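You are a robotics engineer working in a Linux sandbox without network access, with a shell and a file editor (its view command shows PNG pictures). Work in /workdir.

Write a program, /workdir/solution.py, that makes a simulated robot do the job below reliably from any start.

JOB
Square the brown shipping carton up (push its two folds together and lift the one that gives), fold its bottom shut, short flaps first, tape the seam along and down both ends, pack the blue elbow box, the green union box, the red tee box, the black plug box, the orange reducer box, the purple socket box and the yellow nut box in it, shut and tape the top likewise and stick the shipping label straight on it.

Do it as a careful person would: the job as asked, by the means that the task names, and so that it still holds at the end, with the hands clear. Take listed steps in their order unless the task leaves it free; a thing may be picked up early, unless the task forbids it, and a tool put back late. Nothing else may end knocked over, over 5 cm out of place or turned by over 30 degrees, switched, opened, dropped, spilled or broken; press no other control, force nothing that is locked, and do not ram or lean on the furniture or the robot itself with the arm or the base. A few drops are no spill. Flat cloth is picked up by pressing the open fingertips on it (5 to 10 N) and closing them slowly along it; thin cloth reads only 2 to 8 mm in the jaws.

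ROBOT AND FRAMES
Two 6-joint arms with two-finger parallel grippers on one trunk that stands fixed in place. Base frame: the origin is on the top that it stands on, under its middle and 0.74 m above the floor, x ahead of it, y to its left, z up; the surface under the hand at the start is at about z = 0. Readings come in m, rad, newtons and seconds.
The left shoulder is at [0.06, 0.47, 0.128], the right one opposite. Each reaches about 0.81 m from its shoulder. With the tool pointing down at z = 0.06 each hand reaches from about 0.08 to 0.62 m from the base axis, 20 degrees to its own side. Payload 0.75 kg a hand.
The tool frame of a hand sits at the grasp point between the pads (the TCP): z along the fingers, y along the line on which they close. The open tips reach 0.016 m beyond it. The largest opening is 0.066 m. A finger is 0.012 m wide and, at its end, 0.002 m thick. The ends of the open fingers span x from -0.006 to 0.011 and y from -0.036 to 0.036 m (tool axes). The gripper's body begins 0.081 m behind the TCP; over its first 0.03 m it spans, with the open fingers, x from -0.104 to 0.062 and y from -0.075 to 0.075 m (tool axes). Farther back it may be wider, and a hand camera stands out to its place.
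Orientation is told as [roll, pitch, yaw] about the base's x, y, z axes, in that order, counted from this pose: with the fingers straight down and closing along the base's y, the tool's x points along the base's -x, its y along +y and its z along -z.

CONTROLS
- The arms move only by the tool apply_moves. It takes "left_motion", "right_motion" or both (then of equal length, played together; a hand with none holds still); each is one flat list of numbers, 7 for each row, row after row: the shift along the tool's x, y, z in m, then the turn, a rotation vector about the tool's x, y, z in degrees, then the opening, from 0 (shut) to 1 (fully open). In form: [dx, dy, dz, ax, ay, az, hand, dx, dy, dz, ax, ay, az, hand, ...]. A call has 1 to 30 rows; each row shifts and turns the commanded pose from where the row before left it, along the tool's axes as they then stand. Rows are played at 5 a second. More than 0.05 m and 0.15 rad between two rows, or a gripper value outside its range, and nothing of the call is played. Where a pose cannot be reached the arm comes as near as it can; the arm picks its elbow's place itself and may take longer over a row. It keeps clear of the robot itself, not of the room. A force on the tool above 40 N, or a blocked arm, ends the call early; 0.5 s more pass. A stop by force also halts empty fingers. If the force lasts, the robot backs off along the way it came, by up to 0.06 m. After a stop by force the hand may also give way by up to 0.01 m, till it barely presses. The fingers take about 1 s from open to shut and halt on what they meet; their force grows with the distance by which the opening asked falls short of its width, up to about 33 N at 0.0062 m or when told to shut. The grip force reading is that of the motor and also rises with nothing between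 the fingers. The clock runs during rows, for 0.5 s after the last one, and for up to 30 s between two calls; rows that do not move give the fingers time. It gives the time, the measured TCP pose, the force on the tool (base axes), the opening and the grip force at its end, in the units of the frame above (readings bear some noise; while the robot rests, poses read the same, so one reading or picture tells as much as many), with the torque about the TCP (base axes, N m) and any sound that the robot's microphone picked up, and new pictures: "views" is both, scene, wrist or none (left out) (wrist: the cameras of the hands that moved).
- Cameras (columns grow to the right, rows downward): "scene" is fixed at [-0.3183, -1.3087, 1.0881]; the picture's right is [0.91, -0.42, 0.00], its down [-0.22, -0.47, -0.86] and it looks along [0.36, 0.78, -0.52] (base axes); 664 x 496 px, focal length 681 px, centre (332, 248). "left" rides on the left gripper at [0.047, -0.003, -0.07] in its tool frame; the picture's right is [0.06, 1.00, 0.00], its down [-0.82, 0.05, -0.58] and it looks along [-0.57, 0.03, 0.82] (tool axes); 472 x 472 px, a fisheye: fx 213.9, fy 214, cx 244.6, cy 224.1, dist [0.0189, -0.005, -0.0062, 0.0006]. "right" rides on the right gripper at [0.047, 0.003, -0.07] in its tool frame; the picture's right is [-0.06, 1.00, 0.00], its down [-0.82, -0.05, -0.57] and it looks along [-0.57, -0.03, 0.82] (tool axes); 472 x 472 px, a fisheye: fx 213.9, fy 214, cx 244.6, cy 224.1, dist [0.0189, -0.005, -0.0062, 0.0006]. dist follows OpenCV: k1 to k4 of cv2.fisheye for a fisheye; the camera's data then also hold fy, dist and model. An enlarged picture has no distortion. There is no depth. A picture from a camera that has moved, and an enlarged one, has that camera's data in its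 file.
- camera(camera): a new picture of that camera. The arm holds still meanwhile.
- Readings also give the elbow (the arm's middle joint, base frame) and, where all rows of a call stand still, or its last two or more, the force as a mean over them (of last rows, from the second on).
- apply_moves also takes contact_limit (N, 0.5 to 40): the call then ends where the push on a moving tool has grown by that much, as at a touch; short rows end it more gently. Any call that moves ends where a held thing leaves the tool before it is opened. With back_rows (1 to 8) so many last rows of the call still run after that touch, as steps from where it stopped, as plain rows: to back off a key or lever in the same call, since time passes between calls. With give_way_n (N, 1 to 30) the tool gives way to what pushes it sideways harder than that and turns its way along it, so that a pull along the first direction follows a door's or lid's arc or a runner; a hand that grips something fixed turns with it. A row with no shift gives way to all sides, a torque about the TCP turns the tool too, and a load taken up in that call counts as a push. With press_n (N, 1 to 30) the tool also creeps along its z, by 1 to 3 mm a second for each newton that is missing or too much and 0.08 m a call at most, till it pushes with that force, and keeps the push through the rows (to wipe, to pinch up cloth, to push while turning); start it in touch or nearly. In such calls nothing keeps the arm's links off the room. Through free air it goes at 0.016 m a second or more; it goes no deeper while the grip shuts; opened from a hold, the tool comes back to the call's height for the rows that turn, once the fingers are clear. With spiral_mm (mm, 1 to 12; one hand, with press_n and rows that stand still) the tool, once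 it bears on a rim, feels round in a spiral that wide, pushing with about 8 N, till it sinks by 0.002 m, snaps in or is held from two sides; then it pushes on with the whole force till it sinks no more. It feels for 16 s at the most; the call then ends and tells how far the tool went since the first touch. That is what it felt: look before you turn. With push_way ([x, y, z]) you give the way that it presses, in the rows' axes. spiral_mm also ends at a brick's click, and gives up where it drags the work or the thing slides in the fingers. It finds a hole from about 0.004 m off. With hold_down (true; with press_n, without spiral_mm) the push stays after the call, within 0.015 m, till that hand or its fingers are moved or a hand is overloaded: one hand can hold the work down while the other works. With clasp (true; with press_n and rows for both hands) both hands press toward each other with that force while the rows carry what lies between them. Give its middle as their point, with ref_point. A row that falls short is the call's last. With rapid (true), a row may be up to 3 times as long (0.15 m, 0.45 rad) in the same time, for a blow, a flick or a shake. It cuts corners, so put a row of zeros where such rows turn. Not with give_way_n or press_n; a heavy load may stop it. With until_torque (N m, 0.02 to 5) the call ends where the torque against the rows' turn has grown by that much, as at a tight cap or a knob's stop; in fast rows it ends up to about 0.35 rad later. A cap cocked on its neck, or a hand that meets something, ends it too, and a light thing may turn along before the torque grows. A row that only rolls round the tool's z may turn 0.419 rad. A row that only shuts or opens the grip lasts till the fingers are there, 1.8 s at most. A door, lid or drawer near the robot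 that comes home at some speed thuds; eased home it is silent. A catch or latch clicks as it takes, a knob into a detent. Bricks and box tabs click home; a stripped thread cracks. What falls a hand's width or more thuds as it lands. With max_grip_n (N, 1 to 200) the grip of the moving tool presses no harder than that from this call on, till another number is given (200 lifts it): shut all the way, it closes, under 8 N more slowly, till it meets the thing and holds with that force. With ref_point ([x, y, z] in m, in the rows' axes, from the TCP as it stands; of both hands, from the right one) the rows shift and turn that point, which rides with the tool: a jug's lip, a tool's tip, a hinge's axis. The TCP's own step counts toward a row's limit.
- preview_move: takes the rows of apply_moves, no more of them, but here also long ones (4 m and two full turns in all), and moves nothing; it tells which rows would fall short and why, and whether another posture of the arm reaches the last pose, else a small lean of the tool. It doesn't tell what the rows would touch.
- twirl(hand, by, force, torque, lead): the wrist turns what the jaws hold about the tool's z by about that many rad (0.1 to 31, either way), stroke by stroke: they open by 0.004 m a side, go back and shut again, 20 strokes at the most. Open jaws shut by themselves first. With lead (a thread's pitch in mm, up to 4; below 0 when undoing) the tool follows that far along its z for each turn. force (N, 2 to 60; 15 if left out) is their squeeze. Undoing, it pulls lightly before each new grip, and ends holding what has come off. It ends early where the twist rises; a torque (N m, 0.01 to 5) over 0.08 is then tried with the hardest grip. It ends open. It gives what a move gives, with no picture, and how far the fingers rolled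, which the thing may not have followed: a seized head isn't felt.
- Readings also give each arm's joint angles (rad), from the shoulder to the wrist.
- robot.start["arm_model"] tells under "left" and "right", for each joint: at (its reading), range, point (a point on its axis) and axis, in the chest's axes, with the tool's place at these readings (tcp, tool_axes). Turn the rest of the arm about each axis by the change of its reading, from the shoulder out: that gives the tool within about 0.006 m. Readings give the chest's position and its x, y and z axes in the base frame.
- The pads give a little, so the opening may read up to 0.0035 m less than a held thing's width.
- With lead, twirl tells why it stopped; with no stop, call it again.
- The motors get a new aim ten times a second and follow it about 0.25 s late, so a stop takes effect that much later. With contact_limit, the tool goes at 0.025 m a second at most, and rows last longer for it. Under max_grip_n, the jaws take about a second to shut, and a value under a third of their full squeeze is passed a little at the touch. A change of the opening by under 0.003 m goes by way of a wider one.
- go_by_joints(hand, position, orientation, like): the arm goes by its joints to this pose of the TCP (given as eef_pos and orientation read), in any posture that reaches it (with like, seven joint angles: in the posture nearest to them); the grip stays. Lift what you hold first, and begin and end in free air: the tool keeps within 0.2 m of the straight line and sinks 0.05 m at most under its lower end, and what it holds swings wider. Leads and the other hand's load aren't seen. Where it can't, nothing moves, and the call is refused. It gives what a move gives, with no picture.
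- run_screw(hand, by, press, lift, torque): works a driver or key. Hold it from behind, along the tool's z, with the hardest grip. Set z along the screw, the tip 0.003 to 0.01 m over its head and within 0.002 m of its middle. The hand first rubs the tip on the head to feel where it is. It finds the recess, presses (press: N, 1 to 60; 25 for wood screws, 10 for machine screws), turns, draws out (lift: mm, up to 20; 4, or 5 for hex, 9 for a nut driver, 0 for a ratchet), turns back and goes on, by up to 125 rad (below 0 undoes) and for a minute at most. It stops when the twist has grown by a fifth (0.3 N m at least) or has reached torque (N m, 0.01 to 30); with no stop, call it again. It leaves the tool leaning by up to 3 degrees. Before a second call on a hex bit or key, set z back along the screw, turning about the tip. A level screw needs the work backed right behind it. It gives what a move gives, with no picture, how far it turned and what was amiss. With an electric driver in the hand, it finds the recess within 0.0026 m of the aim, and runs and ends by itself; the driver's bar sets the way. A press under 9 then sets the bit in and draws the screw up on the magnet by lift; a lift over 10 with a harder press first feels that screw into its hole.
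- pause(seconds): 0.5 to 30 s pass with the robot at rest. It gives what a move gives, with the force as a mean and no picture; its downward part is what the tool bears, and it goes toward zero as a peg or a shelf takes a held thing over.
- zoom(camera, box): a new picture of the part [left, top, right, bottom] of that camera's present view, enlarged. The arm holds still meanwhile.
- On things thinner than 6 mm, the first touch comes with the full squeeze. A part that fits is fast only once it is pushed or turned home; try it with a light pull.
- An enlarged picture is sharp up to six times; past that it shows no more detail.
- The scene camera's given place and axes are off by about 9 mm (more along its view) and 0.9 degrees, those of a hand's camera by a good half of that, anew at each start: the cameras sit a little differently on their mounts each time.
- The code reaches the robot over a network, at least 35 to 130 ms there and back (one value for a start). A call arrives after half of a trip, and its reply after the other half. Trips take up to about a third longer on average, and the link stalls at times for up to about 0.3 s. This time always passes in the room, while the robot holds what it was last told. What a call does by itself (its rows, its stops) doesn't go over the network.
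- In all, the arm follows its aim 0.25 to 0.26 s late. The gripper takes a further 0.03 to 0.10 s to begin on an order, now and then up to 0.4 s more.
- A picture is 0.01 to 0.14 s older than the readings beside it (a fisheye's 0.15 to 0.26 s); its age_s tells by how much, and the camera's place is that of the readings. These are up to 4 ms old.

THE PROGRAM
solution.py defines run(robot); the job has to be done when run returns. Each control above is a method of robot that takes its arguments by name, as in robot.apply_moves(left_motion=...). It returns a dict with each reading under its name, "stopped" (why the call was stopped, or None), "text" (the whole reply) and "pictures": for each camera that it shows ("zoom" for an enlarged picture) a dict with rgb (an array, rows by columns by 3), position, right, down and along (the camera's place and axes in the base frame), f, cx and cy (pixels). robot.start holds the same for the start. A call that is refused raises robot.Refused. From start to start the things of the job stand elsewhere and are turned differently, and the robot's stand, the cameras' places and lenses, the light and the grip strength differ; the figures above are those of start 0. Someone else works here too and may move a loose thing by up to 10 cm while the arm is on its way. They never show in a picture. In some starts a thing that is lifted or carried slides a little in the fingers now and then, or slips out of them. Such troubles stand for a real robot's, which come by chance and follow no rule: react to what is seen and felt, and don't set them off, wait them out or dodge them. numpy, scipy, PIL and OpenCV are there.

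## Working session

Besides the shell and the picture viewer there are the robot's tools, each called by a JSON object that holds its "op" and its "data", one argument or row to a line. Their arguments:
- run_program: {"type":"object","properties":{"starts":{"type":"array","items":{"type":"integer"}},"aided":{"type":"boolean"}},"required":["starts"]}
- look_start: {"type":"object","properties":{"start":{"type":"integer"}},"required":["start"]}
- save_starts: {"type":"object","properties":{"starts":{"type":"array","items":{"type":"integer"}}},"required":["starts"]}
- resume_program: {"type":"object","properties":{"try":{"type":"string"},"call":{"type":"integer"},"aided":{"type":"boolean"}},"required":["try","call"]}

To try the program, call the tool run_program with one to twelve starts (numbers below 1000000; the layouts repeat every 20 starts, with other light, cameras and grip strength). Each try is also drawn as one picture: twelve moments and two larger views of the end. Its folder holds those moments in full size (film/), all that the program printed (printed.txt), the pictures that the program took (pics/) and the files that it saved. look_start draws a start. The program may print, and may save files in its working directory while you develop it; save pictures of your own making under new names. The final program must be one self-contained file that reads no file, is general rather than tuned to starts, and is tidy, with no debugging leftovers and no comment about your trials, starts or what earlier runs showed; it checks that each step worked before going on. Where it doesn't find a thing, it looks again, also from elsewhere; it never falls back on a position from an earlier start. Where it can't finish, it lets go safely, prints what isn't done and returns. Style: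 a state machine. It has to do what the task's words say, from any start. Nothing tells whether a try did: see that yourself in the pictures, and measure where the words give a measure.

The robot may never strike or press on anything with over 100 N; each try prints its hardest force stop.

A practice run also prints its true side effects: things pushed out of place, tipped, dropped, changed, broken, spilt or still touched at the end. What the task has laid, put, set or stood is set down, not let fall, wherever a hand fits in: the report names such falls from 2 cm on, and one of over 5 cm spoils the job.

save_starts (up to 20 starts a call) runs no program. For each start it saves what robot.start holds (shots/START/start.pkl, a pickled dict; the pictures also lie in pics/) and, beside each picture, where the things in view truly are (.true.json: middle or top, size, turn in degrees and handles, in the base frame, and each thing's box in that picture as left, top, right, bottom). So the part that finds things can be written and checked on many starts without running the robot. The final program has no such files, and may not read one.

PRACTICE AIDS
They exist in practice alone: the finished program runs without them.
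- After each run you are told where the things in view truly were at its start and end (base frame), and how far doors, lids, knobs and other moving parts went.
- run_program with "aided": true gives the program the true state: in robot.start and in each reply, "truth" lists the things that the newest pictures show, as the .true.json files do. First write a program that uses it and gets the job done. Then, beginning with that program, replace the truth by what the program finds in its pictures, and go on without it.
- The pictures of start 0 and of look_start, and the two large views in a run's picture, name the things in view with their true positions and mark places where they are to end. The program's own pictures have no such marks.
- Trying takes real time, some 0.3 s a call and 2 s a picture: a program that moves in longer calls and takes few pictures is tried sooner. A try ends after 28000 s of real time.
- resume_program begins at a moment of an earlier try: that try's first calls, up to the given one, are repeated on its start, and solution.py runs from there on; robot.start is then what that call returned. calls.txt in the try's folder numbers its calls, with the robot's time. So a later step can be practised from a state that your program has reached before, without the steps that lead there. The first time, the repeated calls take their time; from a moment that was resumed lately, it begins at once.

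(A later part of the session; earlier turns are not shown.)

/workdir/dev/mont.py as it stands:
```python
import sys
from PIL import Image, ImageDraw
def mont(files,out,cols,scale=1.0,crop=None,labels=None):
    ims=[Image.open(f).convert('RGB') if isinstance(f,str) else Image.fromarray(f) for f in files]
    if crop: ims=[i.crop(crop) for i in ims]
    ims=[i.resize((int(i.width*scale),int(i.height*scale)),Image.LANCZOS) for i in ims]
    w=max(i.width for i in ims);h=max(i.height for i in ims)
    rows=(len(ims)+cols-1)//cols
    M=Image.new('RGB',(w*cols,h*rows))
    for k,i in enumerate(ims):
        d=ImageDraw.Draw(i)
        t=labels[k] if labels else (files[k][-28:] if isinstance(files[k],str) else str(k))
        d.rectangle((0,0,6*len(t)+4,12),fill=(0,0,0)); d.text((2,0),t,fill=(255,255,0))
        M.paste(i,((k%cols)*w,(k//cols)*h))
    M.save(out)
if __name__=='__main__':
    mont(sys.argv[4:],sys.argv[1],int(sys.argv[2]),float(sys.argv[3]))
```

```bash
cd /workdir; cat src/g_eyes.py src/h_handwork.py
```

```text
# ---------------------------------------------------------------- finding and following the things

UNMOVED = np.array([0.0003, 0.0003, 0, 0.2 * DEG, 0, 0])
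JUST_FOUND = np.array([0.007, 0.007, 0.0004, 7 * DEG, 0.002, 0.002])
IN_PADS = np.array([0.005, 0.0007, 0.005, 0.6 * DEG, 0.6 * DEG, 4 * DEG])
FOLDED_FLAT, FLAT_LEVEL = 2 * DEG, 0.0066
BOX_STANCES = ((BOX_SIZE[2] / 2, 0, 0), (BOX_SIZE[1] / 2, 90 * DEG, 0), (BOX_SIZE[0] / 2, 0, 89.5 * DEG))


def lying_carton(middle, yaw, skew):
    """The state of the carton on its front wall, with the flaps straight."""
    level = CARD + WIDTH / 2 * np.sin(skew)
    return np.r_[middle[:2], level, yaw, 90 * DEG, 0, skew, np.zeros(8)]


def shows_label(view, state):
    """Whether a box in this state would have a white label on a face that the camera sees."""
    R, steps = attitude(state), np.linspace(-0.7, 0.7, 6)
    eye = (view.p - state[:3]) @ R
    for axis in np.flatnonzero(np.abs(unit(eye)) > 0.3):
        face = np.insert(list(itertools.product(steps, steps)), axis, np.sign(eye[axis]), axis=1)
        brightness = view.sample(view.pixels(state[:3] + face * BOX_SIZE / 2 @ R.T)[None]).min(axis=2)
        if (brightness > 0.55).mean() > 0.3:
            return True
    return False


class Eyes:
    """Takes pictures and keeps the estimate in step with them."""

    def __init__(self, robot, arms):
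        self.robot, self.arms, self.belief = robot, arms, arms.belief
        self.white, self.whole = {}, {}
        self.tumbled, self.unsure, self.doubts = set(), set(), []
        self.stowed, self.floors = [], (0,)

    def view(self, camera, picture):
        if camera != "scene" and picture.get("model") == "fisheye":
            self.arms.settle(camera, picture)
        balls = np.vstack([self.arms.balls(h)[:ARM_BALLS - 1 if h == camera else LOAD.start] for h in HANDS])
        view = View(picture, camera, self.belief, balls, self.white.get(camera))
        self.white[camera] = view.white
        self.whole.setdefault(camera, view)
        return view

    def look(self, camera):
        return self.view(camera, self.robot.camera(camera=camera)["pictures"][camera])

    def close_up(self, point, radius, camera="scene"):
        """An enlarged picture of a ball of space."""
        whole = self.whole[camera]
        whole.place()
        half = np.minimum(whole.focal[0] * radius / norm(point - whole.p), whole.size[1] / 2) * whole.size / whole.size[1]
        centre = np.clip(whole.pixels(np.asarray(point, float)), half, whole.size - half)
        box = np.round(np.r_[centre - half, centre + half]).astype(int).tolist()
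        return self.view(camera, self.robot.zoom(camera=camera, box=box)["pictures"]["zoom"])

    def study(self, views, fingers=False, guesses=()):
        """Refine the whole estimate. What is not where it should be is searched for in the same pictures."""
        belief = self.belief
        names = [n for n in belief.things() if n in THINGS or fingers and n.split()[0] in [v.camera for v in views]]
        for name in names:
            if name in THINGS and name != "leaflet":
                belief.loosen(name, UNMOVED)
        before = belief.snapshot()
        match = fit_edges(views, names)
        lost = [n for n in names if match.denies(n) or n in ("carton", "gun") and match.flaws(n) or n == "carton" and guesses]
        lost = [n for n in lost if n not in self.stowed and (n not in belief.holder or n in ("gun", *BOXES))]
        if lost:
            belief.restore(before)
            for name in lost:
                if not (self.seek_carton(views, guesses) if name == "carton" else self.seek(name, views)):
                    names.remove(name)
                    self.unsure.add(name)
            match = fit_edges(views, names) if names else Match()
        self.unsure -= {name for name in names if match.confirms(name)}
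        if match.confirms("carton"):
            self.doubts = []
        return match

    def trial(self, name, state, spread, views, alone=False):
        """How well a thing's outline can be fitted from one starting state; the estimate stays as it is."""
        belief = self.belief
        with belief.supposing():
            if alone:
                belief.cov[:] = 0
            belief.set(name, state, spread)
            seen, matched = fit_edges(views, [name], rounds=3).tally(name)
            fitted = belief[name].copy()
        for view in views:
            view.place()
        return Trial(matched - 0.8 * (seen - matched), matched >= max(10, 0.6 * seen), fitted)

    def over_carton(self, point):
        p, R = self.belief.pose("carton")
        return (np.abs((point - p) @ R)[:2] < (LENGTH / 2, WIDTH / 2)).all()

    def guesses(self, name, colours):
        """States in which a thing would explain a patch of its colour."""
        if name in BOXES:
            stances = BOX_STANCES if name in self.tumbled else BOX_STANCES[:1]
            return [[(*p[:2], floor + z, yaw, roll, pitch) for z, roll, pitch in stances for yaw in np.arange(4) * np.pi / 4]
                    for floor in self.floors for p, area in colours.patches(name, floor + 0.022)
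                    if 0.0005 < area < 0.007 and p[1] > -0.2 and (floor == 0 or self.over_carton(p))]
        if name == "carton":
            return [[lying_carton(p, yaw * DEG, FOLDED_FLAT) for yaw in (-120, -90, -60)]
                    for p, area in colours.patches("card", FLAT_LEVEL) if area > 0.008]
        if name == "feeder":
            return [[(*p[:2], FEEDER_SIZE[2] / 2, yaw * DEG, 0, 0) for yaw in (-130, -90, -50)]
                    for p, area in colours.patches("slate", 0.04) if 0.002 < area < 0.03]
        if name == "gun":
            turns = itertools.product(range(0, 360, 40), (0, 180)) if name in self.tumbled else [(-35, 0), (0, 0), (35, 0)]
            states = [np.array([0, 0, GUN_WIDTH / 2, yaw * DEG, roll * DEG, 0]) for yaw, roll in turns]
            return [[state + np.r_[(p - attitude(state) @ ROLL) * FLAT, 0, 0, 0] for state in states]
                    for p, area in colours.patches("tape", 0.035) if 0.002 < area < 0.016]
        if name == "leaflet":
            return [[(x, y, 0, 0, 0, 30 * DEG) for x in (0.46, 0.54)] for y in (-0.03, 0.04, 0.11)]
        return []

    def seek(self, name, views):
        """Search each picture for a thing that rests on the bench. Tells whether it was found."""
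        belief = self.belief
        if name in belief.holder:
            return self.seek_held(name, views)
        if name not in THINGS:
            return False
        reach = {"carton": 0.09, "feeder": 0.05, "leaflet": 0.045}.get(name, 0.02)
        swing = (8 if name == "leaflet" else 22) * DEG
        spread = np.r_[JUST_FOUND, 0.002, np.full(8, 0.004)] if name == "carton" else JUST_FOUND
        anywhere = name not in belief or name in self.unsure or name in self.tumbled
        trials = []
        for view in views:
            colours = ColourMap(view, name)
            groups = [group for group in self.guesses(name, colours) if anywhere or norm(group[0][:2] - belief[name][:2]) < 0.18]
            found = [best_by_colour([colours], group, reach, swing) for group in groups[:8]]
            for state, support, _ in sorted(found, key=lambda f: -f[1] * f[2])[:3 if name == "black" else 2]:
                if support > (0.1 if name == "leaflet" else 0.35):
                    for turned in (0, 45, 90, 135) if name in BOXES else (0,):
                        trial = self.trial(name, state + turned * DEG * np.eye(len(state))[3], spread, [view], alone=True)
                        if trial.good and (name != "black" or shows_label(view, trial.state)):
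                            trials.append((trial, view))
        if trials:
            best, view = max(trials, key=lambda pair: pair[0].score)
            belief.set(name, best.state, spread)
            belief.tie(name, view.p, view.twists())
        return bool(trials)

    def seek_held(self, name, views):
        """A held thing can pivot about the line between the pads, and slide across it."""
        p, R = self.belief[name][:3].copy(), attitude(self.belief[name])
        starts = [as_state(pivot @ p, pivot @ R) for pivot in turn(1, np.arange(-56, 33, 8) * DEG)]
        best = max((self.trial(name, state, IN_PADS, views) for state in starts), key=lambda t: t.score)
        if best.good:
            self.belief.set(name, best.state, IN_PADS)
        return best.good

    def seek_carton(self, views, guesses):
        """Search round the carton's expected state and some others, then for the flaps that do not fit."""
        belief = self.belief
        spread = np.maximum(belief.spread("carton"), np.r_[0.008, 0.008, 0, 4 * DEG, np.zeros(11)])
        starts = [belief["carton"].copy(), *guesses, *self.doubts]
        trials = [self.trial("carton", state, spread, views) for state in starts]
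        if not max(trials, key=lambda t: t.score).good:
            maps = [ColourMap(view, "carton") for view in views]
            moved = [best_by_colour(maps, [state], 0.09, 25 * DEG)[0] for state in starts]
            trials += [self.trial("carton", state, spread, views) for state in moved]
        best = max(trials, key=lambda t: t.score)
        before = belief.snapshot()
        belief.set("carton", best.state, spread)
        if belief["carton"][SKEW] > 45 * DEG and abs(belief["carton"][4]) < 20 * DEG:
            for flap in (FRONT, BACK, RIGHT, LEFT):
                self.seek_flap(views, flap)
            best = self.trial("carton", belief["carton"].copy(), belief.spread("carton"), views)
        if not best.good:
            belief.restore(before)
        return best.good

    def seek_flap(self, views, flap):
        """Try an upper flap at every angle, and take the best if it is clearly better than the expected one."""
        state = self.belief["carton"]

        def support(angle):
            state[UPPER + flap], total = angle, 0.0
            for view in views:
                outline = Outline(view, ["carton"], only=4 + flap)
                if len(outline.point):
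                    offsets, strength, hidden = outline.search(8)
                    near = np.abs(offsets) < 1 + 0.003 * view.focal[0] / outline.dist[:, None]
                    met = ((strength > 0.15) & near).any(axis=1)
                    total += met.sum() - 0.7 * (~met & ~hidden & ~outline.alike).sum()
            return total

        expected = state[UPPER + flap]
        angles = np.r_[expected, np.arange(-70, 96, 5) * DEG]
        scores = np.array([support(angle) for angle in angles])
        state[UPPER + flap] = expected
        if scores.max() > max(scores[0], 0) + 8:
            self.belief.set("carton", [angles[scores.argmax()]], [4 * DEG], first=UPPER + flap)


Trial = collections.namedtuple("Trial", "score good state")


# ---------------------------------------------------------------- what all the skills share

BENCH_MIDDLE = np.array([0.3, 0.0, 0.0])


def vantage(target, azimuth, pitch, distance, roll=0.0, opening=FULL_OPENING):
    """The pose from which a hand's camera sees a point just clear of the fingers."""
    sight = heading(azimuth, pitch)
    R = rot(sight * roll * DEG) @ frame(sight, heading(azimuth + 90)) @ turn(1, 15 * DEG)
    return Pose(target - distance * sight - R @ CAMERA_AT["left"], R, opening)


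def rolled(R, flip):
    return R @ HALF_ROLL if flip else R


class Script:
    """Named stages of poses for one or both hands."""

    def __init__(self, arms, stages, variants):
        self.arms, self.stages, self.variants = arms, stages, variants

    def run(self, *names, step=0.012, slack=None, must=True):
        """Play stages; slack is how far a hand may be held back at the end of each before it counts as jammed."""
        for name in names:
            paths = {h: stages[name] for h, stages in self.stages.items() if stages.get(name)}
            self.arms.follow(step=step, must=must, **paths)
            if slack and max(norm(self.arms.held_back(h)) for h in paths) > slack:
                raise Trouble(f"a hand jammed at '{name}'")


class Handwork:
    def __init__(self, robot):
        self.robot, self.belief = robot, Belief()
        self.arms = Arms(robot, self.belief)
        self.eyes = Eyes(robot, self.arms)

    def open_to(self, openings):
        changed = {h: opening for h, opening in openings.items()
                   if abs(opening - self.arms.opening[h]) > 0.001 and not self.belief.held_by(h)}
        if changed:
            self.arms.grip(**changed)

    def go(self, choices):
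        """Travel to the first poses of the choices. An idle arm that is in the way steps aside."""
        self.open_to({h: choice.option[1][0].opening for h, choice in choices.items()})
        pace = 0.6 if "gun" in self.belief.holder or "label" in self.belief.holder else 1.0
        goals = {h: choice.start for h, choice in choices.items()}
        for h, choice in choices.items():
            if OTHER[h] not in choices:
                room = Room(self.arms, h)
                if ball_gaps(room.balls(choice.postures, choice.openings), room.other).min() < 0.05:
                    self.rest(OTHER[h])
        try:
            self.arms.travel(pace, **goals)
        except NoPath:
            self.rest(*HANDS)
            self.arms.travel(pace, **goals)

    def rest(self, *hands):
        """Bring hands out of the way, each over its own side of the bench."""
        for h in hands:
            spots = [(0.01 * k, [Pose(np.array([x, y * SIDE[h], z]), turn(1, -lean * DEG) @ FINGERS_DOWN, self.arms.opening[h])])
                     for k, (z, x, y, lean) in enumerate(itertools.product((0.24, 0.3), (0.36, 0.3), (0.42, 0.36), (20, 45)))]
            choice = self.arms.choose({h: spots}, other=False)[h]
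            self.arms.travel(0.6 if self.belief.held_by(h) else 1.0, **{h: choice.start})

    def face(self, target, hands, attempt=0, distance=0.3, pitch=45):
        """Turn hand cameras on a point, from another side at each attempt."""
        options = {}
        for h in hands:
            bearing = azimuth_of(target - SHOULDER[h]) + (0, 30, -30, 55)[attempt % 4] * SIDE[h]
            options[h] = [(abs(aside) / 200 + abs(steeper) / 150 + abs(share - 1),
                           [vantage(target, bearing + aside, min(88, pitch + steeper), share * distance)])
                          for aside in (0, -25, 25, -55, 55) for steeper in (0, 15, -15, 35) for share in (1, 0.8, 1.2)]
        self.go(self.arms.choose(options, other=False))

    def glance(self, name, hands, guesses=()):
        """Look at a thing from where the hands are, and with the scene camera."""
        radius = 0.24 if name in ("carton", "gun") else 0.14
        views = [self.eyes.look(h) for h in hands] + [self.eyes.close_up(self.belief.pose(name)[0], radius)]
        return self.eyes.study(views, guesses=guesses)

    def inspect(self, name, hands=HANDS, guesses=(), pitch=45):
        """Step back and look a thing over; if it does not show, look from elsewhere."""
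        for attempt in range(4):
            target = self.belief.pose(name)[0]
            self.face(target + 0.3 * target[2] * Z, hands, attempt, pitch=pitch)
            match = self.glance(name, hands, guesses)
            if match.confirms(name):
                return match
            self.eyes.tumbled.add(name)
            if name != "carton" and attempt and self.search(name):
                return self.glance(name, hands)
        raise Trouble(f"the {name} is not to be seen")

    def search(self, name):
        """Look the whole bench over for a thing."""
        spots = [np.array([x, y, 0.0]) for y in (0.38, 0.15, -0.2, -0.42) for x in (0.08, 0.25, 0.48)]
        usual = self.belief.pose(name)[0] if name in self.belief else np.array([0.3, 0.35 if name in BOXES else -0.3, 0])
        if self.seen(name, "scene"):
            return True
        for spot in sorted(spots, key=lambda spot: norm(spot - usual)):
            hand = "left" if spot[1] > 0 else "right"
            hand = OTHER[hand] if self.belief.held_by(hand) else hand
            try:
                self.face(spot, [hand], pitch=60)
            except Trouble:
                continue
            if self.seen(name, hand):
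                return True
        return False

    def seen(self, name, camera):
        views = [self.eyes.look(camera)]
        return self.eyes.seek(name, views) and self.eyes.study(views).confirms(name)

    def options(self, maker, variants):
        """Options for Arms.choose from a maker of stages; the two hands' stages are padded to equal length."""
        made = {h: [(cost, maker(h, *variant), variant) for cost, *variant in variants[h]] for h in variants}
        samples = [made[h][0][1] for h in made]
        lengths = {name: max(len(stages.get(name, ())) for stages in samples) for name in max(samples, key=len)}

        def flatten(stages):
            poses = []
            for name, length in lengths.items():
                poses += stages.get(name, [])
                poses += poses[-1:] * (length - len(stages.get(name, ())))
            return poses

        return {h: [(cost, flatten(stages), variant) for cost, stages, variant in made[h]] for h in made}

    def score(self, maker, variants, ignore=(), touch=()):
        """How well the best of the variants suits the arms; -1 if none does."""
        try:
            return min(choice.score for choice in self.arms.choose(self.options(maker, variants), ignore, touch, False).values())
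        except Trouble:
            return -1

    def easiest(self, maker, alternatives, ignore=(), touch=()):
        return max(alternatives, key=lambda variants: self.score(maker, variants, ignore, touch))

    def script(self, maker, variants):
        return Script(self.arms, {h: maker(h, *variant) for h, variant in variants.items()}, variants)

    def prepare(self, name, maker, variants, ignore=(), touch=None):
        """Choose how the hands work on a thing, go to the first poses, and aim anew after a last look.

        The maker gives a hand's stages for a variant; variants lists (cost, *variant) for each hand.
        """
        for _ in range(4):
            choices = self.arms.choose(self.options(maker, variants), ignore, touch or [name], other=False)
            self.go(choices)
            self.glance(name, list(variants))
            if name in self.eyes.unsure:
                self.inspect(name, list(variants))
                continue
            script = self.script(maker, {h: choice.option[2] for h, choice in choices.items()})
            if all(steps_between(choice.option[1][0], script.stages[h]["hover"][0], 0.02, 8 * DEG) == 1
                   for h, choice in choices.items()):
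                return script
        raise Trouble(f"the {name} does not stay in one place")

    def withdraw(self, hand, distance=0.07):
        """Draw a hand back from whatever it is at, by the first way that the arm can go."""
        pose = self.arms.pose(hand)
        back = -pose.R[:, 2]
        for share, way in itertools.product((1, 0.5), (back + 0.7 * Z, Z, back)):
            try:
                return self.arms.follow(must=False, **{hand: [Pose(pose.p + share * distance * unit(way))]})
            except Trouble:
                continue
        return False

    def bear_down(self, hands, depth, least=0.012):
        """Lower fingertips that are near a surface until their aim lies this deep in it."""
        for _ in range(4):
            lacking = {h: depth - self.arms.held_back(h)[2] for h in hands}
            if max(abs(value) for value in lacking.values()) < 0.0013:
                return
            self.arms.follow(step=0.004, **{h: [Pose(self.arms.pose(h).p - np.clip(value, -least, least) * Z)]
                                            for h, value in lacking.items()})
```

```bash
cd /workdir; cat dev/mo.sh; dev/mo.sh 067_start7 3 0.9 246 253; cat dev/head.py | head -80
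```

```text
#!/bin/bash
# mo.sh run cols scale patterns...
r=$1; c=$2; s=$3; shift 3; f=""; for p in "$@"; do f="$f $(ls /workdir/runs/$r/looks/$p*.jpg | head -1)"; done
python3 /workdir/dev/mont.py /workdir/tmp/m1.png $c $s $f
import sys,os,glob,json,pickle
os.environ['OPENBLAS_NUM_THREADS']='1'
for _f in sorted(glob.glob('/workdir/src/[a-z]_*.py')): exec(compile(open(_f).read(),_f,'exec'))
def replay(run,n):
    """belief, views, truth of a saved look"""
    bd,vs,a,k,(tum,uns,dou,sto,flo),truth=pickle.load(open(f'/workdir/runs/{run}/looks/{n:03d}.pkl','rb'))
    b=Belief(); b.__dict__.update(bd); views=[View(unpack(p),c,b,balls,w) for c,p,balls,w in vs]
    e=Eyes.__new__(Eyes); e.belief=b; e.tumbled,e.unsure,e.doubts,e.stowed,e.floors=tum,uns,dou,sto,flo; return e,views,truth,k
def looks(run): return sorted(int(os.path.basename(f)[:3]) for f in glob.glob(f'/workdir/runs/{run}/looks/*.pkl'))
def sheet(ims,cols,path='/workdir/tmp/m1.png'):
    h=max(i.shape[0] for i in ims); w=max(i.shape[1] for i in ims); out=np.zeros((h*((len(ims)+cols-1)//cols),w*cols,3),'u1')
    for k,i in enumerate(ims): out[k//cols*h:k//cols*h+i.shape[0],k%cols*w:k%cols*w+i.shape[1]]=i
    cv2.imwrite(path,out[...,::-1])
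def crop(v,P,r=0.07,n=160,text=''):
    u=v.pixels(np.array(P,float)); s=v.focal[0]*r/norm(P-v.p); g=np.stack(np.meshgrid(np.linspace(-s,s,n),np.linspace(-s,s,n)),-1)+u
    im=np.ascontiguousarray(np.clip(v.sample(g)*205,0,255).astype('u1')); cv2.putText(im,text,(2,12),0,0.45,(255,255,0),1); return im
```

View /workdir/tmp/m1.png

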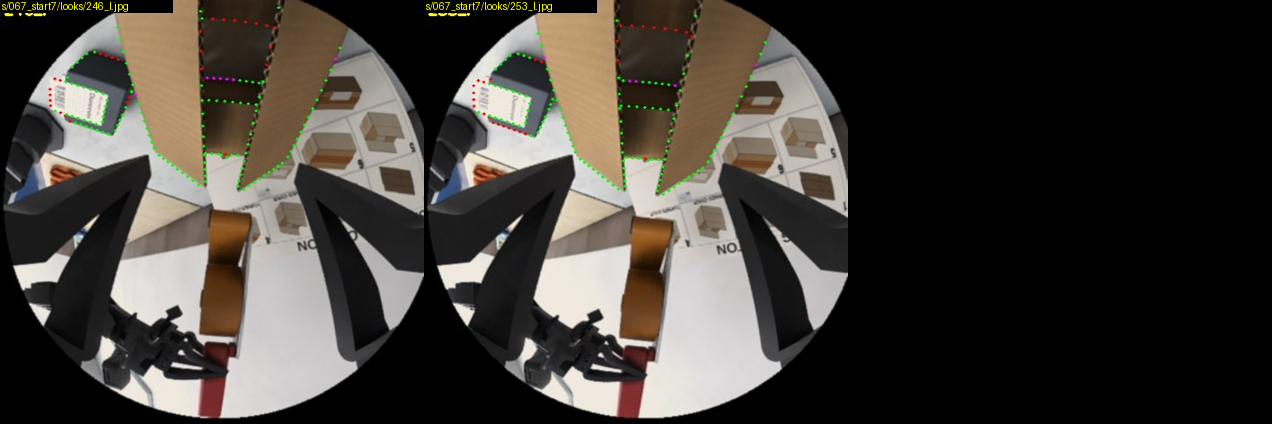

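```bash
cd /workdir; cat src/e_view.py | sed -n 1,386p
```

```text
# ---------------------------------------------------------------- pictures

# hue and its tolerance (degrees), least and greatest saturation, least and greatest brightness
COLOURS = {"card": (33, 8, 0.24, 0.8, 0.05, 1.3), "tape": (30, 10, 0.5, 1.1, 0.15, 1.6),
           "blue": (218, 16, 0.4, 1.1, 0.25, 1.6), "green": (138, 25, 0.32, 1.1, 0.15, 1.6),
           "red": (0, 9, 0.42, 1.1, 0.2, 1.6), "orange": (19.5, 7, 0.5, 1.1, 0.3, 1.6),
           "purple": (261, 18, 0.32, 1.1, 0.2, 1.6), "yellow": (47, 8, 0.5, 1.1, 0.3, 1.6),
           "black": (0, 999, -1, 0.4, -1, 0.42), "slate": (0, 999, -1, 0.55, -1, 0.5),
           "paper": (0, 999, -1, 0.2, 0.75, 9)}
NEAREST = 0.036  # a camera shows nothing sharply that is nearer


def likeness(rgb, colour, rim=False):
    """From 0 to 1: how well white-balanced pixels fit a named colour (paler, on a thin or glossy rim)."""
    hue, tolerance, dull, vivid, dark, bright = COLOURS[colour]
    if rim and colour in (*BOXES, "tape"):
        tolerance, dull, bright = tolerance + 5, dull * 0.45, bright + 0.12
    h, s, v = np.moveaxis(cv2.cvtColor(np.ascontiguousarray(rgb), cv2.COLOR_RGB2HSV), 2, 0)
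    fit = ramp(np.abs(wrap(h - hue, 360)), tolerance + 3, tolerance - 3)
    fit *= ramp(s, dull - 0.05, dull + 0.05) * ramp(s, vivid + 0.05, vivid - 0.05)
    return fit * ramp(v, dark - 0.04, dark + 0.04) * ramp(v, bright + 0.06, bright - 0.06)


def robot_likeness(rgb):
    """From 0 to 1: dark and without colour, as the arms and the rim of a fisheye are."""
    top = rgb.max(axis=-1)
    return ramp(top, 0.52, 0.42) * np.maximum(ramp((top - rgb.min(axis=-1)) / (top + 1e-3), 0.3, 0.2), top < 0.06)


class View:
    """A picture, with the white of the bench scaled to one, and the camera that took it."""

    def __init__(self, picture, camera, belief, balls, white=None):
        self.camera, self.belief = camera, belief
        rgb = picture["rgb"].astype(np.float32)
        self.white = self.find_white(rgb) if white is None else white
        self.rgb = cv2.GaussianBlur(rgb / self.white, (0, 0), 0.6)
        self.size = np.array(rgb.shape[1::-1])
        self.focal = np.array([picture["f"], picture.get("fy", picture["f"])])
        self.centre = np.array([picture["cx"], picture["cy"]]) - 0.5
        self.dist = picture["dist"] if picture.get("model") == "fisheye" else None
        self.told_p = np.array(picture["position"], float)
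        self.told_R = frame(picture["along"], np.array(picture["down"], float))
        self.balls = balls
        if camera != "scene":
            self.in_tool = forward(camera, belief.read[camera])[1].T @ self.told_R
        self.place()

    @staticmethod
    def find_white(rgb):
        pixels = rgb[::4, ::4].reshape(-1, 3)
        top = pixels.max(axis=1)
        plain = pixels[(top - pixels.min(axis=1) < 0.24 * top) & (top > 110) & (top < 252)]
        if len(plain) < 50:
            return np.full(3, 200, np.float32)
        level = plain.sum(axis=1)
        return np.median(plain[level >= np.percentile(level, 40)], axis=0)

    def place(self):
        """Put the camera where the estimate has it."""
        if self.camera == "scene":
            e = self.belief["scene"]
            self.p, self.R = self.told_p + e[3:], rot(e[:3]) @ self.told_R
        else:
            e = self.belief[self.camera][MOUNT]
            p, R = self.belief.tool(self.camera)
            self.p, self.R = p + R @ (CAMERA_AT[self.camera] + e[3:]), R @ rot(e[:3]) @ self.in_tool

    def twists(self):
        """How the camera moves with every entry of the estimate."""
        belief = self.belief
        if self.camera == "scene":
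            J = np.zeros((6, len(belief.mean)))
            J[:, belief.slot["scene"]] = free_twists(np.eye(3), self.p)
        else:
            J = belief.tool_twists(self.camera)
            J[:, belief.slot[self.camera]][:, MOUNT] = free_twists(belief.tool(self.camera)[1], self.p)
        return J

    def bend(self, angle):
        k, a = self.dist, angle * angle
        return angle * (1 + a * (k[0] + a * (k[1] + a * (k[2] + a * k[3]))))

    def pixels(self, points):
        local = (points - self.p) @ self.R
        if self.dist is None:
            return self.centre + self.focal * local[..., :2] / np.maximum(local[..., 2:], 1e-3)
        r = np.hypot(local[..., 0], local[..., 1]) + 1e-12
        angle = np.minimum(np.arctan2(r, local[..., 2]), 1.5)
        return self.centre + self.focal * local[..., :2] * (self.bend(angle) / r)[..., None]

    def rays(self, pixels):
        xy = (np.asarray(pixels, float) - self.centre) / self.focal
        if self.dist is None:
            return unit(np.concatenate([xy, np.ones(xy.shape[:-1] + (1,))], axis=-1)) @ self.R.T
        r = np.hypot(xy[..., 0], xy[..., 1])[..., None] + 1e-12
        angle = np.minimum(r, 1.4)
        for _ in range(3):
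            angle = np.minimum(angle + r - self.bend(angle), 1.5)
        return np.concatenate([xy / r * np.sin(angle), np.cos(angle)], axis=-1) @ self.R.T

    def shows(self, pixels):
        inside = ((pixels > 2) & (pixels < self.size - 3)).all(axis=-1)
        if self.dist is not None:
            inside &= np.linalg.norm((pixels - self.centre) / self.focal, axis=-1) < 1.07
        return inside

    def sample(self, pixels, image=None):
        """Values of the picture (or of a map made from it) at a two-dimensional array of pixels."""
        return cv2.remap(self.rgb if image is None else image, pixels.astype(np.float32), None,
                         cv2.INTER_LINEAR, borderMode=cv2.BORDER_CONSTANT)


def cast(origin, rays, solids):
    """Distance, index and normal of the first of the placed solids that each ray meets."""
    depth, index, normal = np.full(len(rays), np.inf), np.full(len(rays), -1), np.zeros((len(rays), 3))
    for i, (solid, R, p) in enumerate(solids):
        away = p - origin
        reach, dist = norm(solid.half), norm(away)
        near = np.flatnonzero(rays @ away > (np.sqrt(dist ** 2 - reach ** 2) if dist > reach else -dist))
        if len(near):
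            t, face = solid.hit(-away @ R, rays[near] @ R)
            nearer = t < depth[near]
            k = near[nearer]
            depth[k], index[k], normal[k] = t[nearer], i, solid.normals[face[nearer]] @ R.T
    return depth, index, normal


def behind_balls(origin, points, balls):
    """Which points are hidden from the origin by any of the balls (x, y, z, radius)."""
    if not len(balls):
        return np.zeros(len(points), bool)
    sight, away = points - origin, balls[:, :3] - origin
    dist = np.linalg.norm(sight, axis=1, keepdims=True)
    along = np.clip(sight / dist @ away.T, 0, dist)
    return ((away ** 2).sum(axis=1) - along ** 2 < balls[:, 3] ** 2).any(axis=1)


class Outline:
    """Points on the visible outlines of some things, and the picture's edges near them."""

    PEAKS = 4

    def __init__(self, view, names, only=None):
        belief, self.view = view.belief, view
        self.owners = [(name, i) for name in belief.things() for i in range(len(MODELS[name].solids))]
        solids = belief.solids(belief.things()) + FIXTURES
        found = [self.points_on(k, *solids[k]) for k, (name, i) in enumerate(self.owners)
                 if name in names and only in (None, i)]
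        solid, edge, local, point, outward = (np.concatenate(column) for column in zip(*found))
        sight = point - view.p
        dist = np.linalg.norm(sight, axis=1, keepdims=True)
        nudge = np.minimum(0.0015, 0.008 * dist) * outward
        _, inner, inner_normal = cast(view.p, unit(sight - nudge), solids)
        depth, outer, outer_normal = cast(view.p, unit(sight + 4 * nudge), solids)
        colours = np.array([part[0].colour for part in solids] + [""])
        alike = (colours[outer] == colours[solid]) & (outer >= 0)
        distinct = ((inner_normal * outer_normal).sum(axis=1) < 0.8) | (depth > dist[:, 0] + 0.025)
        keep = ((inner == solid) & (depth > dist[:, 0] - 0.004) & (~alike | distinct) & (dist[:, 0] > NEAREST)
                & view.shows(view.pixels(point)) & ~behind_balls(view.p, point, view.balls))
        self.solid, self.local, self.point, self.dist = solid[keep], local[keep], point[keep], dist[keep, 0]
        self.colour, self.alike, self.behind = colours[solid[keep]], alike[keep], colours[outer[keep]]
        self.name, self.part = (np.array(column)[self.solid] for column in zip(*self.owners))
        _, group, crowd = np.unique(self.solid * 1000 + edge[keep], return_inverse=True, return_counts=True)
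        self.share = np.minimum(1, 4 / crowd[group])
        self.pixel = view.pixels(self.point)
        stretch = np.stack([view.pixels(self.point + 1e-5 * axis) - self.pixel for axis in (X, Y, Z)], axis=2) / 1e-5
        tangent = unit(np.einsum("nij,nj->ni", stretch, np.cross(sight[keep], outward[keep])))
        self.normal = np.column_stack([tangent[:, 1], -tangent[:, 0]])
        self.gradient = np.einsum("ni,nij->nj", self.normal, stretch)
        sign = np.sign((self.gradient * outward[keep]).sum(axis=1, keepdims=True))
        self.normal, self.gradient = self.normal * sign, self.gradient * sign

    def points_on(self, index, solid, R, p):
        view = self.view
        eye = (view.p - p) @ R
        facing = solid.normals @ eye > solid.offsets
        edges = np.flatnonzero(solid.drawn & (facing[solid.faces[:, 0]] != facing[solid.faces[:, 1]]))
        a, b = solid.starts[edges], solid.ends[edges]
        span = np.linalg.norm(unit(a - eye) - unit(b - eye), axis=1) * view.focal[0]
        counts = np.clip(span / 7 + 0.6, 0, 20).astype(int) * (np.linalg.norm(b - a, axis=1) > 0.005)
        k = np.repeat(np.arange(len(edges)), counts)
        t = (np.arange(len(k)) - np.repeat(np.cumsum(counts) - counts, counts) + 0.8) / (counts[k] + 0.6)
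        local = a[k] + (b - a)[k] * t[:, None]
        outward = unit(np.cross((b - a)[k], local - eye))
        outward *= np.sign((outward * (local - solid.corners.mean(axis=0))).sum(axis=1, keepdims=True))
        return np.full(len(k), index), edges[k], local, p + local @ R.T, outward @ R.T

    def jacobian(self):
        """How far the points move across their edges with every entry of the estimate."""
        belief = self.view.belief
        moved = np.hstack([np.cross(self.point, self.gradient), self.gradient])
        J = -moved @ self.view.twists()
        for name in np.unique(self.name):
            own, state = self.name == name, belief[name]
            for j, step in enumerate(1e-5 * np.eye(len(state)), belief.slot[name].start):
                axes, centres = belief.parts(name, state + step)
                shifted = centres[self.part[own]] + np.einsum("nij,nj->ni", axes[self.part[own]], self.local[own])
                J[own, j] = ((shifted - self.point[own]) * self.gradient[own]).sum(axis=1) / 1e-5
            if name in belief.holder:
                J[own] += moved[own] @ belief.tool_twists(belief.holder[name])
        return J

    def search(self, window):
        """Offsets and strengths of the best few edges across each point, and whether it is hidden."""
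        offsets = np.arange(-window - 4, window + 4.1, 0.5)
        rgb = self.view.sample(self.pixel[:, None] + self.normal[:, None] * offsets[:, None])
        own = np.zeros(rgb.shape[:2])
        for colour in np.unique(self.colour):
            own[self.colour == colour] = likeness(rgb[self.colour == colour], colour, rim=True)
        dark = robot_likeness(rgb)
        dark[np.isin(self.colour, ("black", "slate")) | np.isin(self.behind, ("black", "slate"))] = 0
        step = np.linalg.norm(np.diff(np.log(rgb + 0.15), axis=1), axis=2)
        step = step[:, :-1] + step[:, 1:]
        middle, before, after = step[:, 7:-7], step[:, 6:-8], step[:, 8:-6]
        inside = np.maximum(own[:, 2:-14], own[:, 5:-11])
        outside = np.minimum(own[:, 14:-2], own[:, 16:])
        fitting = np.where(self.alike[:, None], 0.6 * np.maximum(own[:, 14:-2], own[:, 16:]), 1 - outside)
        strength = (ramp(middle, 0.025, 0.16) * inside * fitting * (1 - np.minimum(dark[:, 14:-2], dark[:, 16:]))
                    * (middle > before) * (middle >= after))
        strength *= 0.6 + 0.4 * ramp(middle, 0, 0.6)
        exact = offsets[8:-8] + 0.25 * (after - before) / np.maximum(2 * middle - before - after, 1e-6)
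        best = np.argsort(-strength, axis=1)[:, :self.PEAKS]
        centre = len(offsets) // 2
        hidden = dark[:, centre - 6:centre + 9].mean(axis=1) > 0.35
        return np.take_along_axis(exact, best, 1), np.take_along_axis(strength, best, 1), hidden


class Match:
    """Which outline points of a fit could be seen, and which of them met an edge in the picture."""

    def __init__(self, name=(), part=(), counted=(), matched=()):
        self.name, self.part = np.array(name, str), np.array(part, int)
        self.counted, self.matched = np.array(counted, bool), np.array(matched, bool)

    def tally(self, name, part=None):
        own = (self.name == name) & (self.part == (self.part if part is None else part))
        return int(self.counted[own].sum()), int(self.matched[own].sum())

    def confirms(self, name, part=None, least=10):
        seen, matched = self.tally(name, part)
        return matched >= least and matched >= 0.6 * seen

    def denies(self, name, part=None):
        seen, matched = self.tally(name, part)
        return seen >= 14 and matched < 0.45 * seen

    def flaws(self, name):
        """The parts of a thing that are plainly in view and do not fit."""
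        return [part for part in np.unique(self.part[self.name == name])
                if self.denies(name, part) and self.tally(name, part)[0] >= 16]


def fit_edges(views, names, rounds=4):
    """Refine the estimate with pictures (one per camera at the most) by the outlines of some things."""
    belief = views[0].belief
    start = belief.mean.copy()
    for freedom in np.geomspace(1, 0.05, rounds):
        for view in views:
            view.place()
        outlines = [o for o in (Outline(view, names) for view in views) if len(o.point)]
        if not outlines:
            belief.mean = start
            return Match()
        name, part, share, alike = (np.concatenate([getattr(o, k) for o in outlines])
                                    for k in ("name", "part", "share", "alike"))
        grain = np.concatenate([np.hypot(0.45, 0.0008 * o.view.focal[0] / o.dist) for o in outlines])
        J = np.vstack([o.jacobian() for o in outlines])
        used = np.flatnonzero(J.any(axis=0))
        J, prior = J[:, used], belief.cov[np.ix_(used, used)]
        doubt = np.minimum(freedom * np.sqrt(((J @ prior) * J).sum(axis=1)), 22)
        window = int(np.clip(2.5 * doubt.max(), 6, 50))
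        offsets, strength, hidden = (np.concatenate(column) for column in zip(*(o.search(window) for o in outlines)))
        so_far, shift = J @ (belief.mean - start)[used], np.zeros(len(J))
        for cooling in (1, 1, 0.7, 0.5, 0.35, 0.25):
            width = np.hypot(1.3 * grain, cooling * doubt)[:, None]
            vote = strength * np.exp(-0.5 * ((offsets - shift[:, None]) / width) ** 2)
            total = vote.sum(axis=1) + 1e-9
            target = (vote * offsets).sum(axis=1) / total
            weight = total / (total + 0.12) * share / (grain ** 2 + (0.4 * cooling * doubt) ** 2)
            information = (J.T * weight) @ J
            spread = np.eye(len(used)) + information @ prior
            pull = np.linalg.solve(spread, J.T @ (weight * (target + so_far)))
            shift = J @ (prior @ pull) - so_far
        belief.mean = start + belief.cov[:, used] @ pull
    cov = belief.cov - belief.cov[:, used] @ np.linalg.solve(spread, information) @ belief.cov[used]
    belief.cov = (cov + cov.T) / 2
    for view in views:
        view.place()
    matched = ((strength > 0.15) & (np.abs(offsets - shift[:, None]) < 1 + 1.5 * grain[:, None])).any(axis=1)
    match = Match(name, part, matched | (~hidden & ~alike), matched)
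    match.outlines = outlines
    return match


class ColourMap:
    """Where a picture speaks for (+1) or against (-1) a thing, and where it cannot tell (0)."""

    CELL = 4

    def __init__(self, view, name):
        self.view, self.name, belief = view, name, view.belief
        self.grid = np.stack(np.meshgrid(*(np.arange(1.5, n, self.CELL) for n in view.size)), axis=-1)
        self.rays = view.rays(self.grid.reshape(-1, 2))
        others = belief.solids([n for n in belief.things() if n != name]) + FIXTURES
        self.depth = cast(view.p, self.rays, others)[0]
        self.depth[behind_balls(view.p, view.p + 2 * self.rays, view.balls) | ~view.shows(self.grid).ravel()] = 0
        self.to_bench = np.where(self.rays[:, 2] < -0.02, -view.p[2] / np.minimum(self.rays[:, 2], -0.02), 9)
        self.free = (self.depth > self.to_bench - 0.03).reshape(self.grid.shape[:2])
        self.maps = {}

    def enlarge(self, cells):
        return cv2.resize(cells.astype(np.float32), None, fx=self.CELL, fy=self.CELL)[:self.view.size[1], :self.view.size[0]]

    def __getitem__(self, colour):
        if colour not in self.maps:
            rgb = self.view.rgb
            like = likeness(rgb, colour)
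            if colour in ("black", "slate"):
                like *= self.enlarge(cv2.erode(self.free.astype(np.uint8), np.ones((3, 3), np.uint8)))
            if self.name in BOXES:
                like = self.filled(like)
            known = np.maximum(like, 1 - robot_likeness(rgb)) * self.enlarge(self.depth.reshape(self.free.shape) > 0)
            self.maps[colour] = cv2.GaussianBlur((2 * like - 1) * known, (0, 0), 1.0)
        return self.maps[colour]

    @staticmethod
    def filled(like):
        """A box's colour, spread over the white labels that it surrounds."""
        mask = cv2.morphologyEx((like > 0.4).astype(np.uint8), cv2.MORPH_CLOSE, np.ones((7, 7), np.uint8))
        for contour in cv2.findContours(mask, cv2.RETR_EXTERNAL, cv2.CHAIN_APPROX_SIMPLE)[0]:
            cv2.fillConvexPoly(mask, cv2.convexHull(contour), 1)
        return mask.astype(np.float32)

    def patches(self, colour, height):
        """Place at a height, and area, of the free patches of a colour on the bench."""
        mask = (self.view.sample(self.grid, self[colour]) > 0.2) & self.free
        count, _, stats, centres = cv2.connectedComponentsWithStats(mask.astype(np.uint8))
        rays = self.view.rays(centres[1:] * self.CELL + 1.5)
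        reach = (height - self.view.p[2]) / np.minimum(rays[:, 2], -1e-3)
        areas = stats[1:, cv2.CC_STAT_AREA] * (self.CELL * reach / self.view.focal[0]) ** 2
        return [(p, area) for p, area in zip(self.view.p + reach[:, None] * rays, areas)
                if -0.05 < p[0] < 0.68 and abs(p[1]) < 0.62]

    def scores(self, state, shifts, turns):
        """Mean support for the thing at a state moved by each turn and shift, and the area that this rests on."""
        view = self.view
        solids = list(zip(MODELS[self.name].solids, *view.belief.parts(self.name, state)))
        depth, index, _ = cast(view.p, self.rays, solids)
        colours = np.array([part[0].colour for part in solids] + [""])[index]
        seen = np.flatnonzero((depth < self.depth) & ~np.isin(colours, ("", "paper")))
        total = np.zeros((len(turns), len(shifts)))
        if not len(seen):
            return total, 0.0
        area = ((self.CELL * depth[seen] / view.focal[0]) ** 2).sum()
        seen = seen[np.linspace(0, len(seen) - 1, min(len(seen), 220)).astype(int)]
        local = view.p + depth[seen, None] * self.rays[seen] - state[:3]
        for colour in np.unique(colours[seen]):
            points = (local[colours[seen] == colour] @ turn(2, turns).transpose(0, 2, 1))[:, None] + shifts[:, None]
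            pixels = view.pixels(points.reshape(total.size, -1, 3) + state[:3])
            total += view.sample(pixels, self[colour]).sum(axis=1).reshape(total.shape)
        return total / len(seen), area


def best_by_colour(maps, guesses, reach, swing):
    """The state near any of the guesses that the colours support best, and that support (up to one)."""
    def improve(state, reach, swing, count):
        steps = np.linspace(-reach, reach, count)
        shifts = np.array([(x, y, 0) for x in steps for y in steps])
        turns = np.linspace(-swing, swing, 5 if swing else 1)
        scores, areas = zip(*(m.scores(state, shifts, turns) for m in maps))
        total = sum(score * area for score, area in zip(scores, areas))
        i, j = np.unravel_index(total.argmax(), total.shape)
        state = state.copy()
        state[:3] += shifts[j]
        state[3] += turns[i]
        return total[i, j], sum(areas), state

    tried = [improve(np.array(guess, float), reach, swing, int(np.clip(reach / 0.007, 3, 6)) * 2 + 1) for guess in guesses]
    total, area, state = max(tried, key=lambda result: result[0])
    for _ in range(2):
        reach, swing = reach / 3, swing / 2.5
        total, area, state = improve(state, reach, swing, 7)
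    return state, total / (area + 1e-9), area
```

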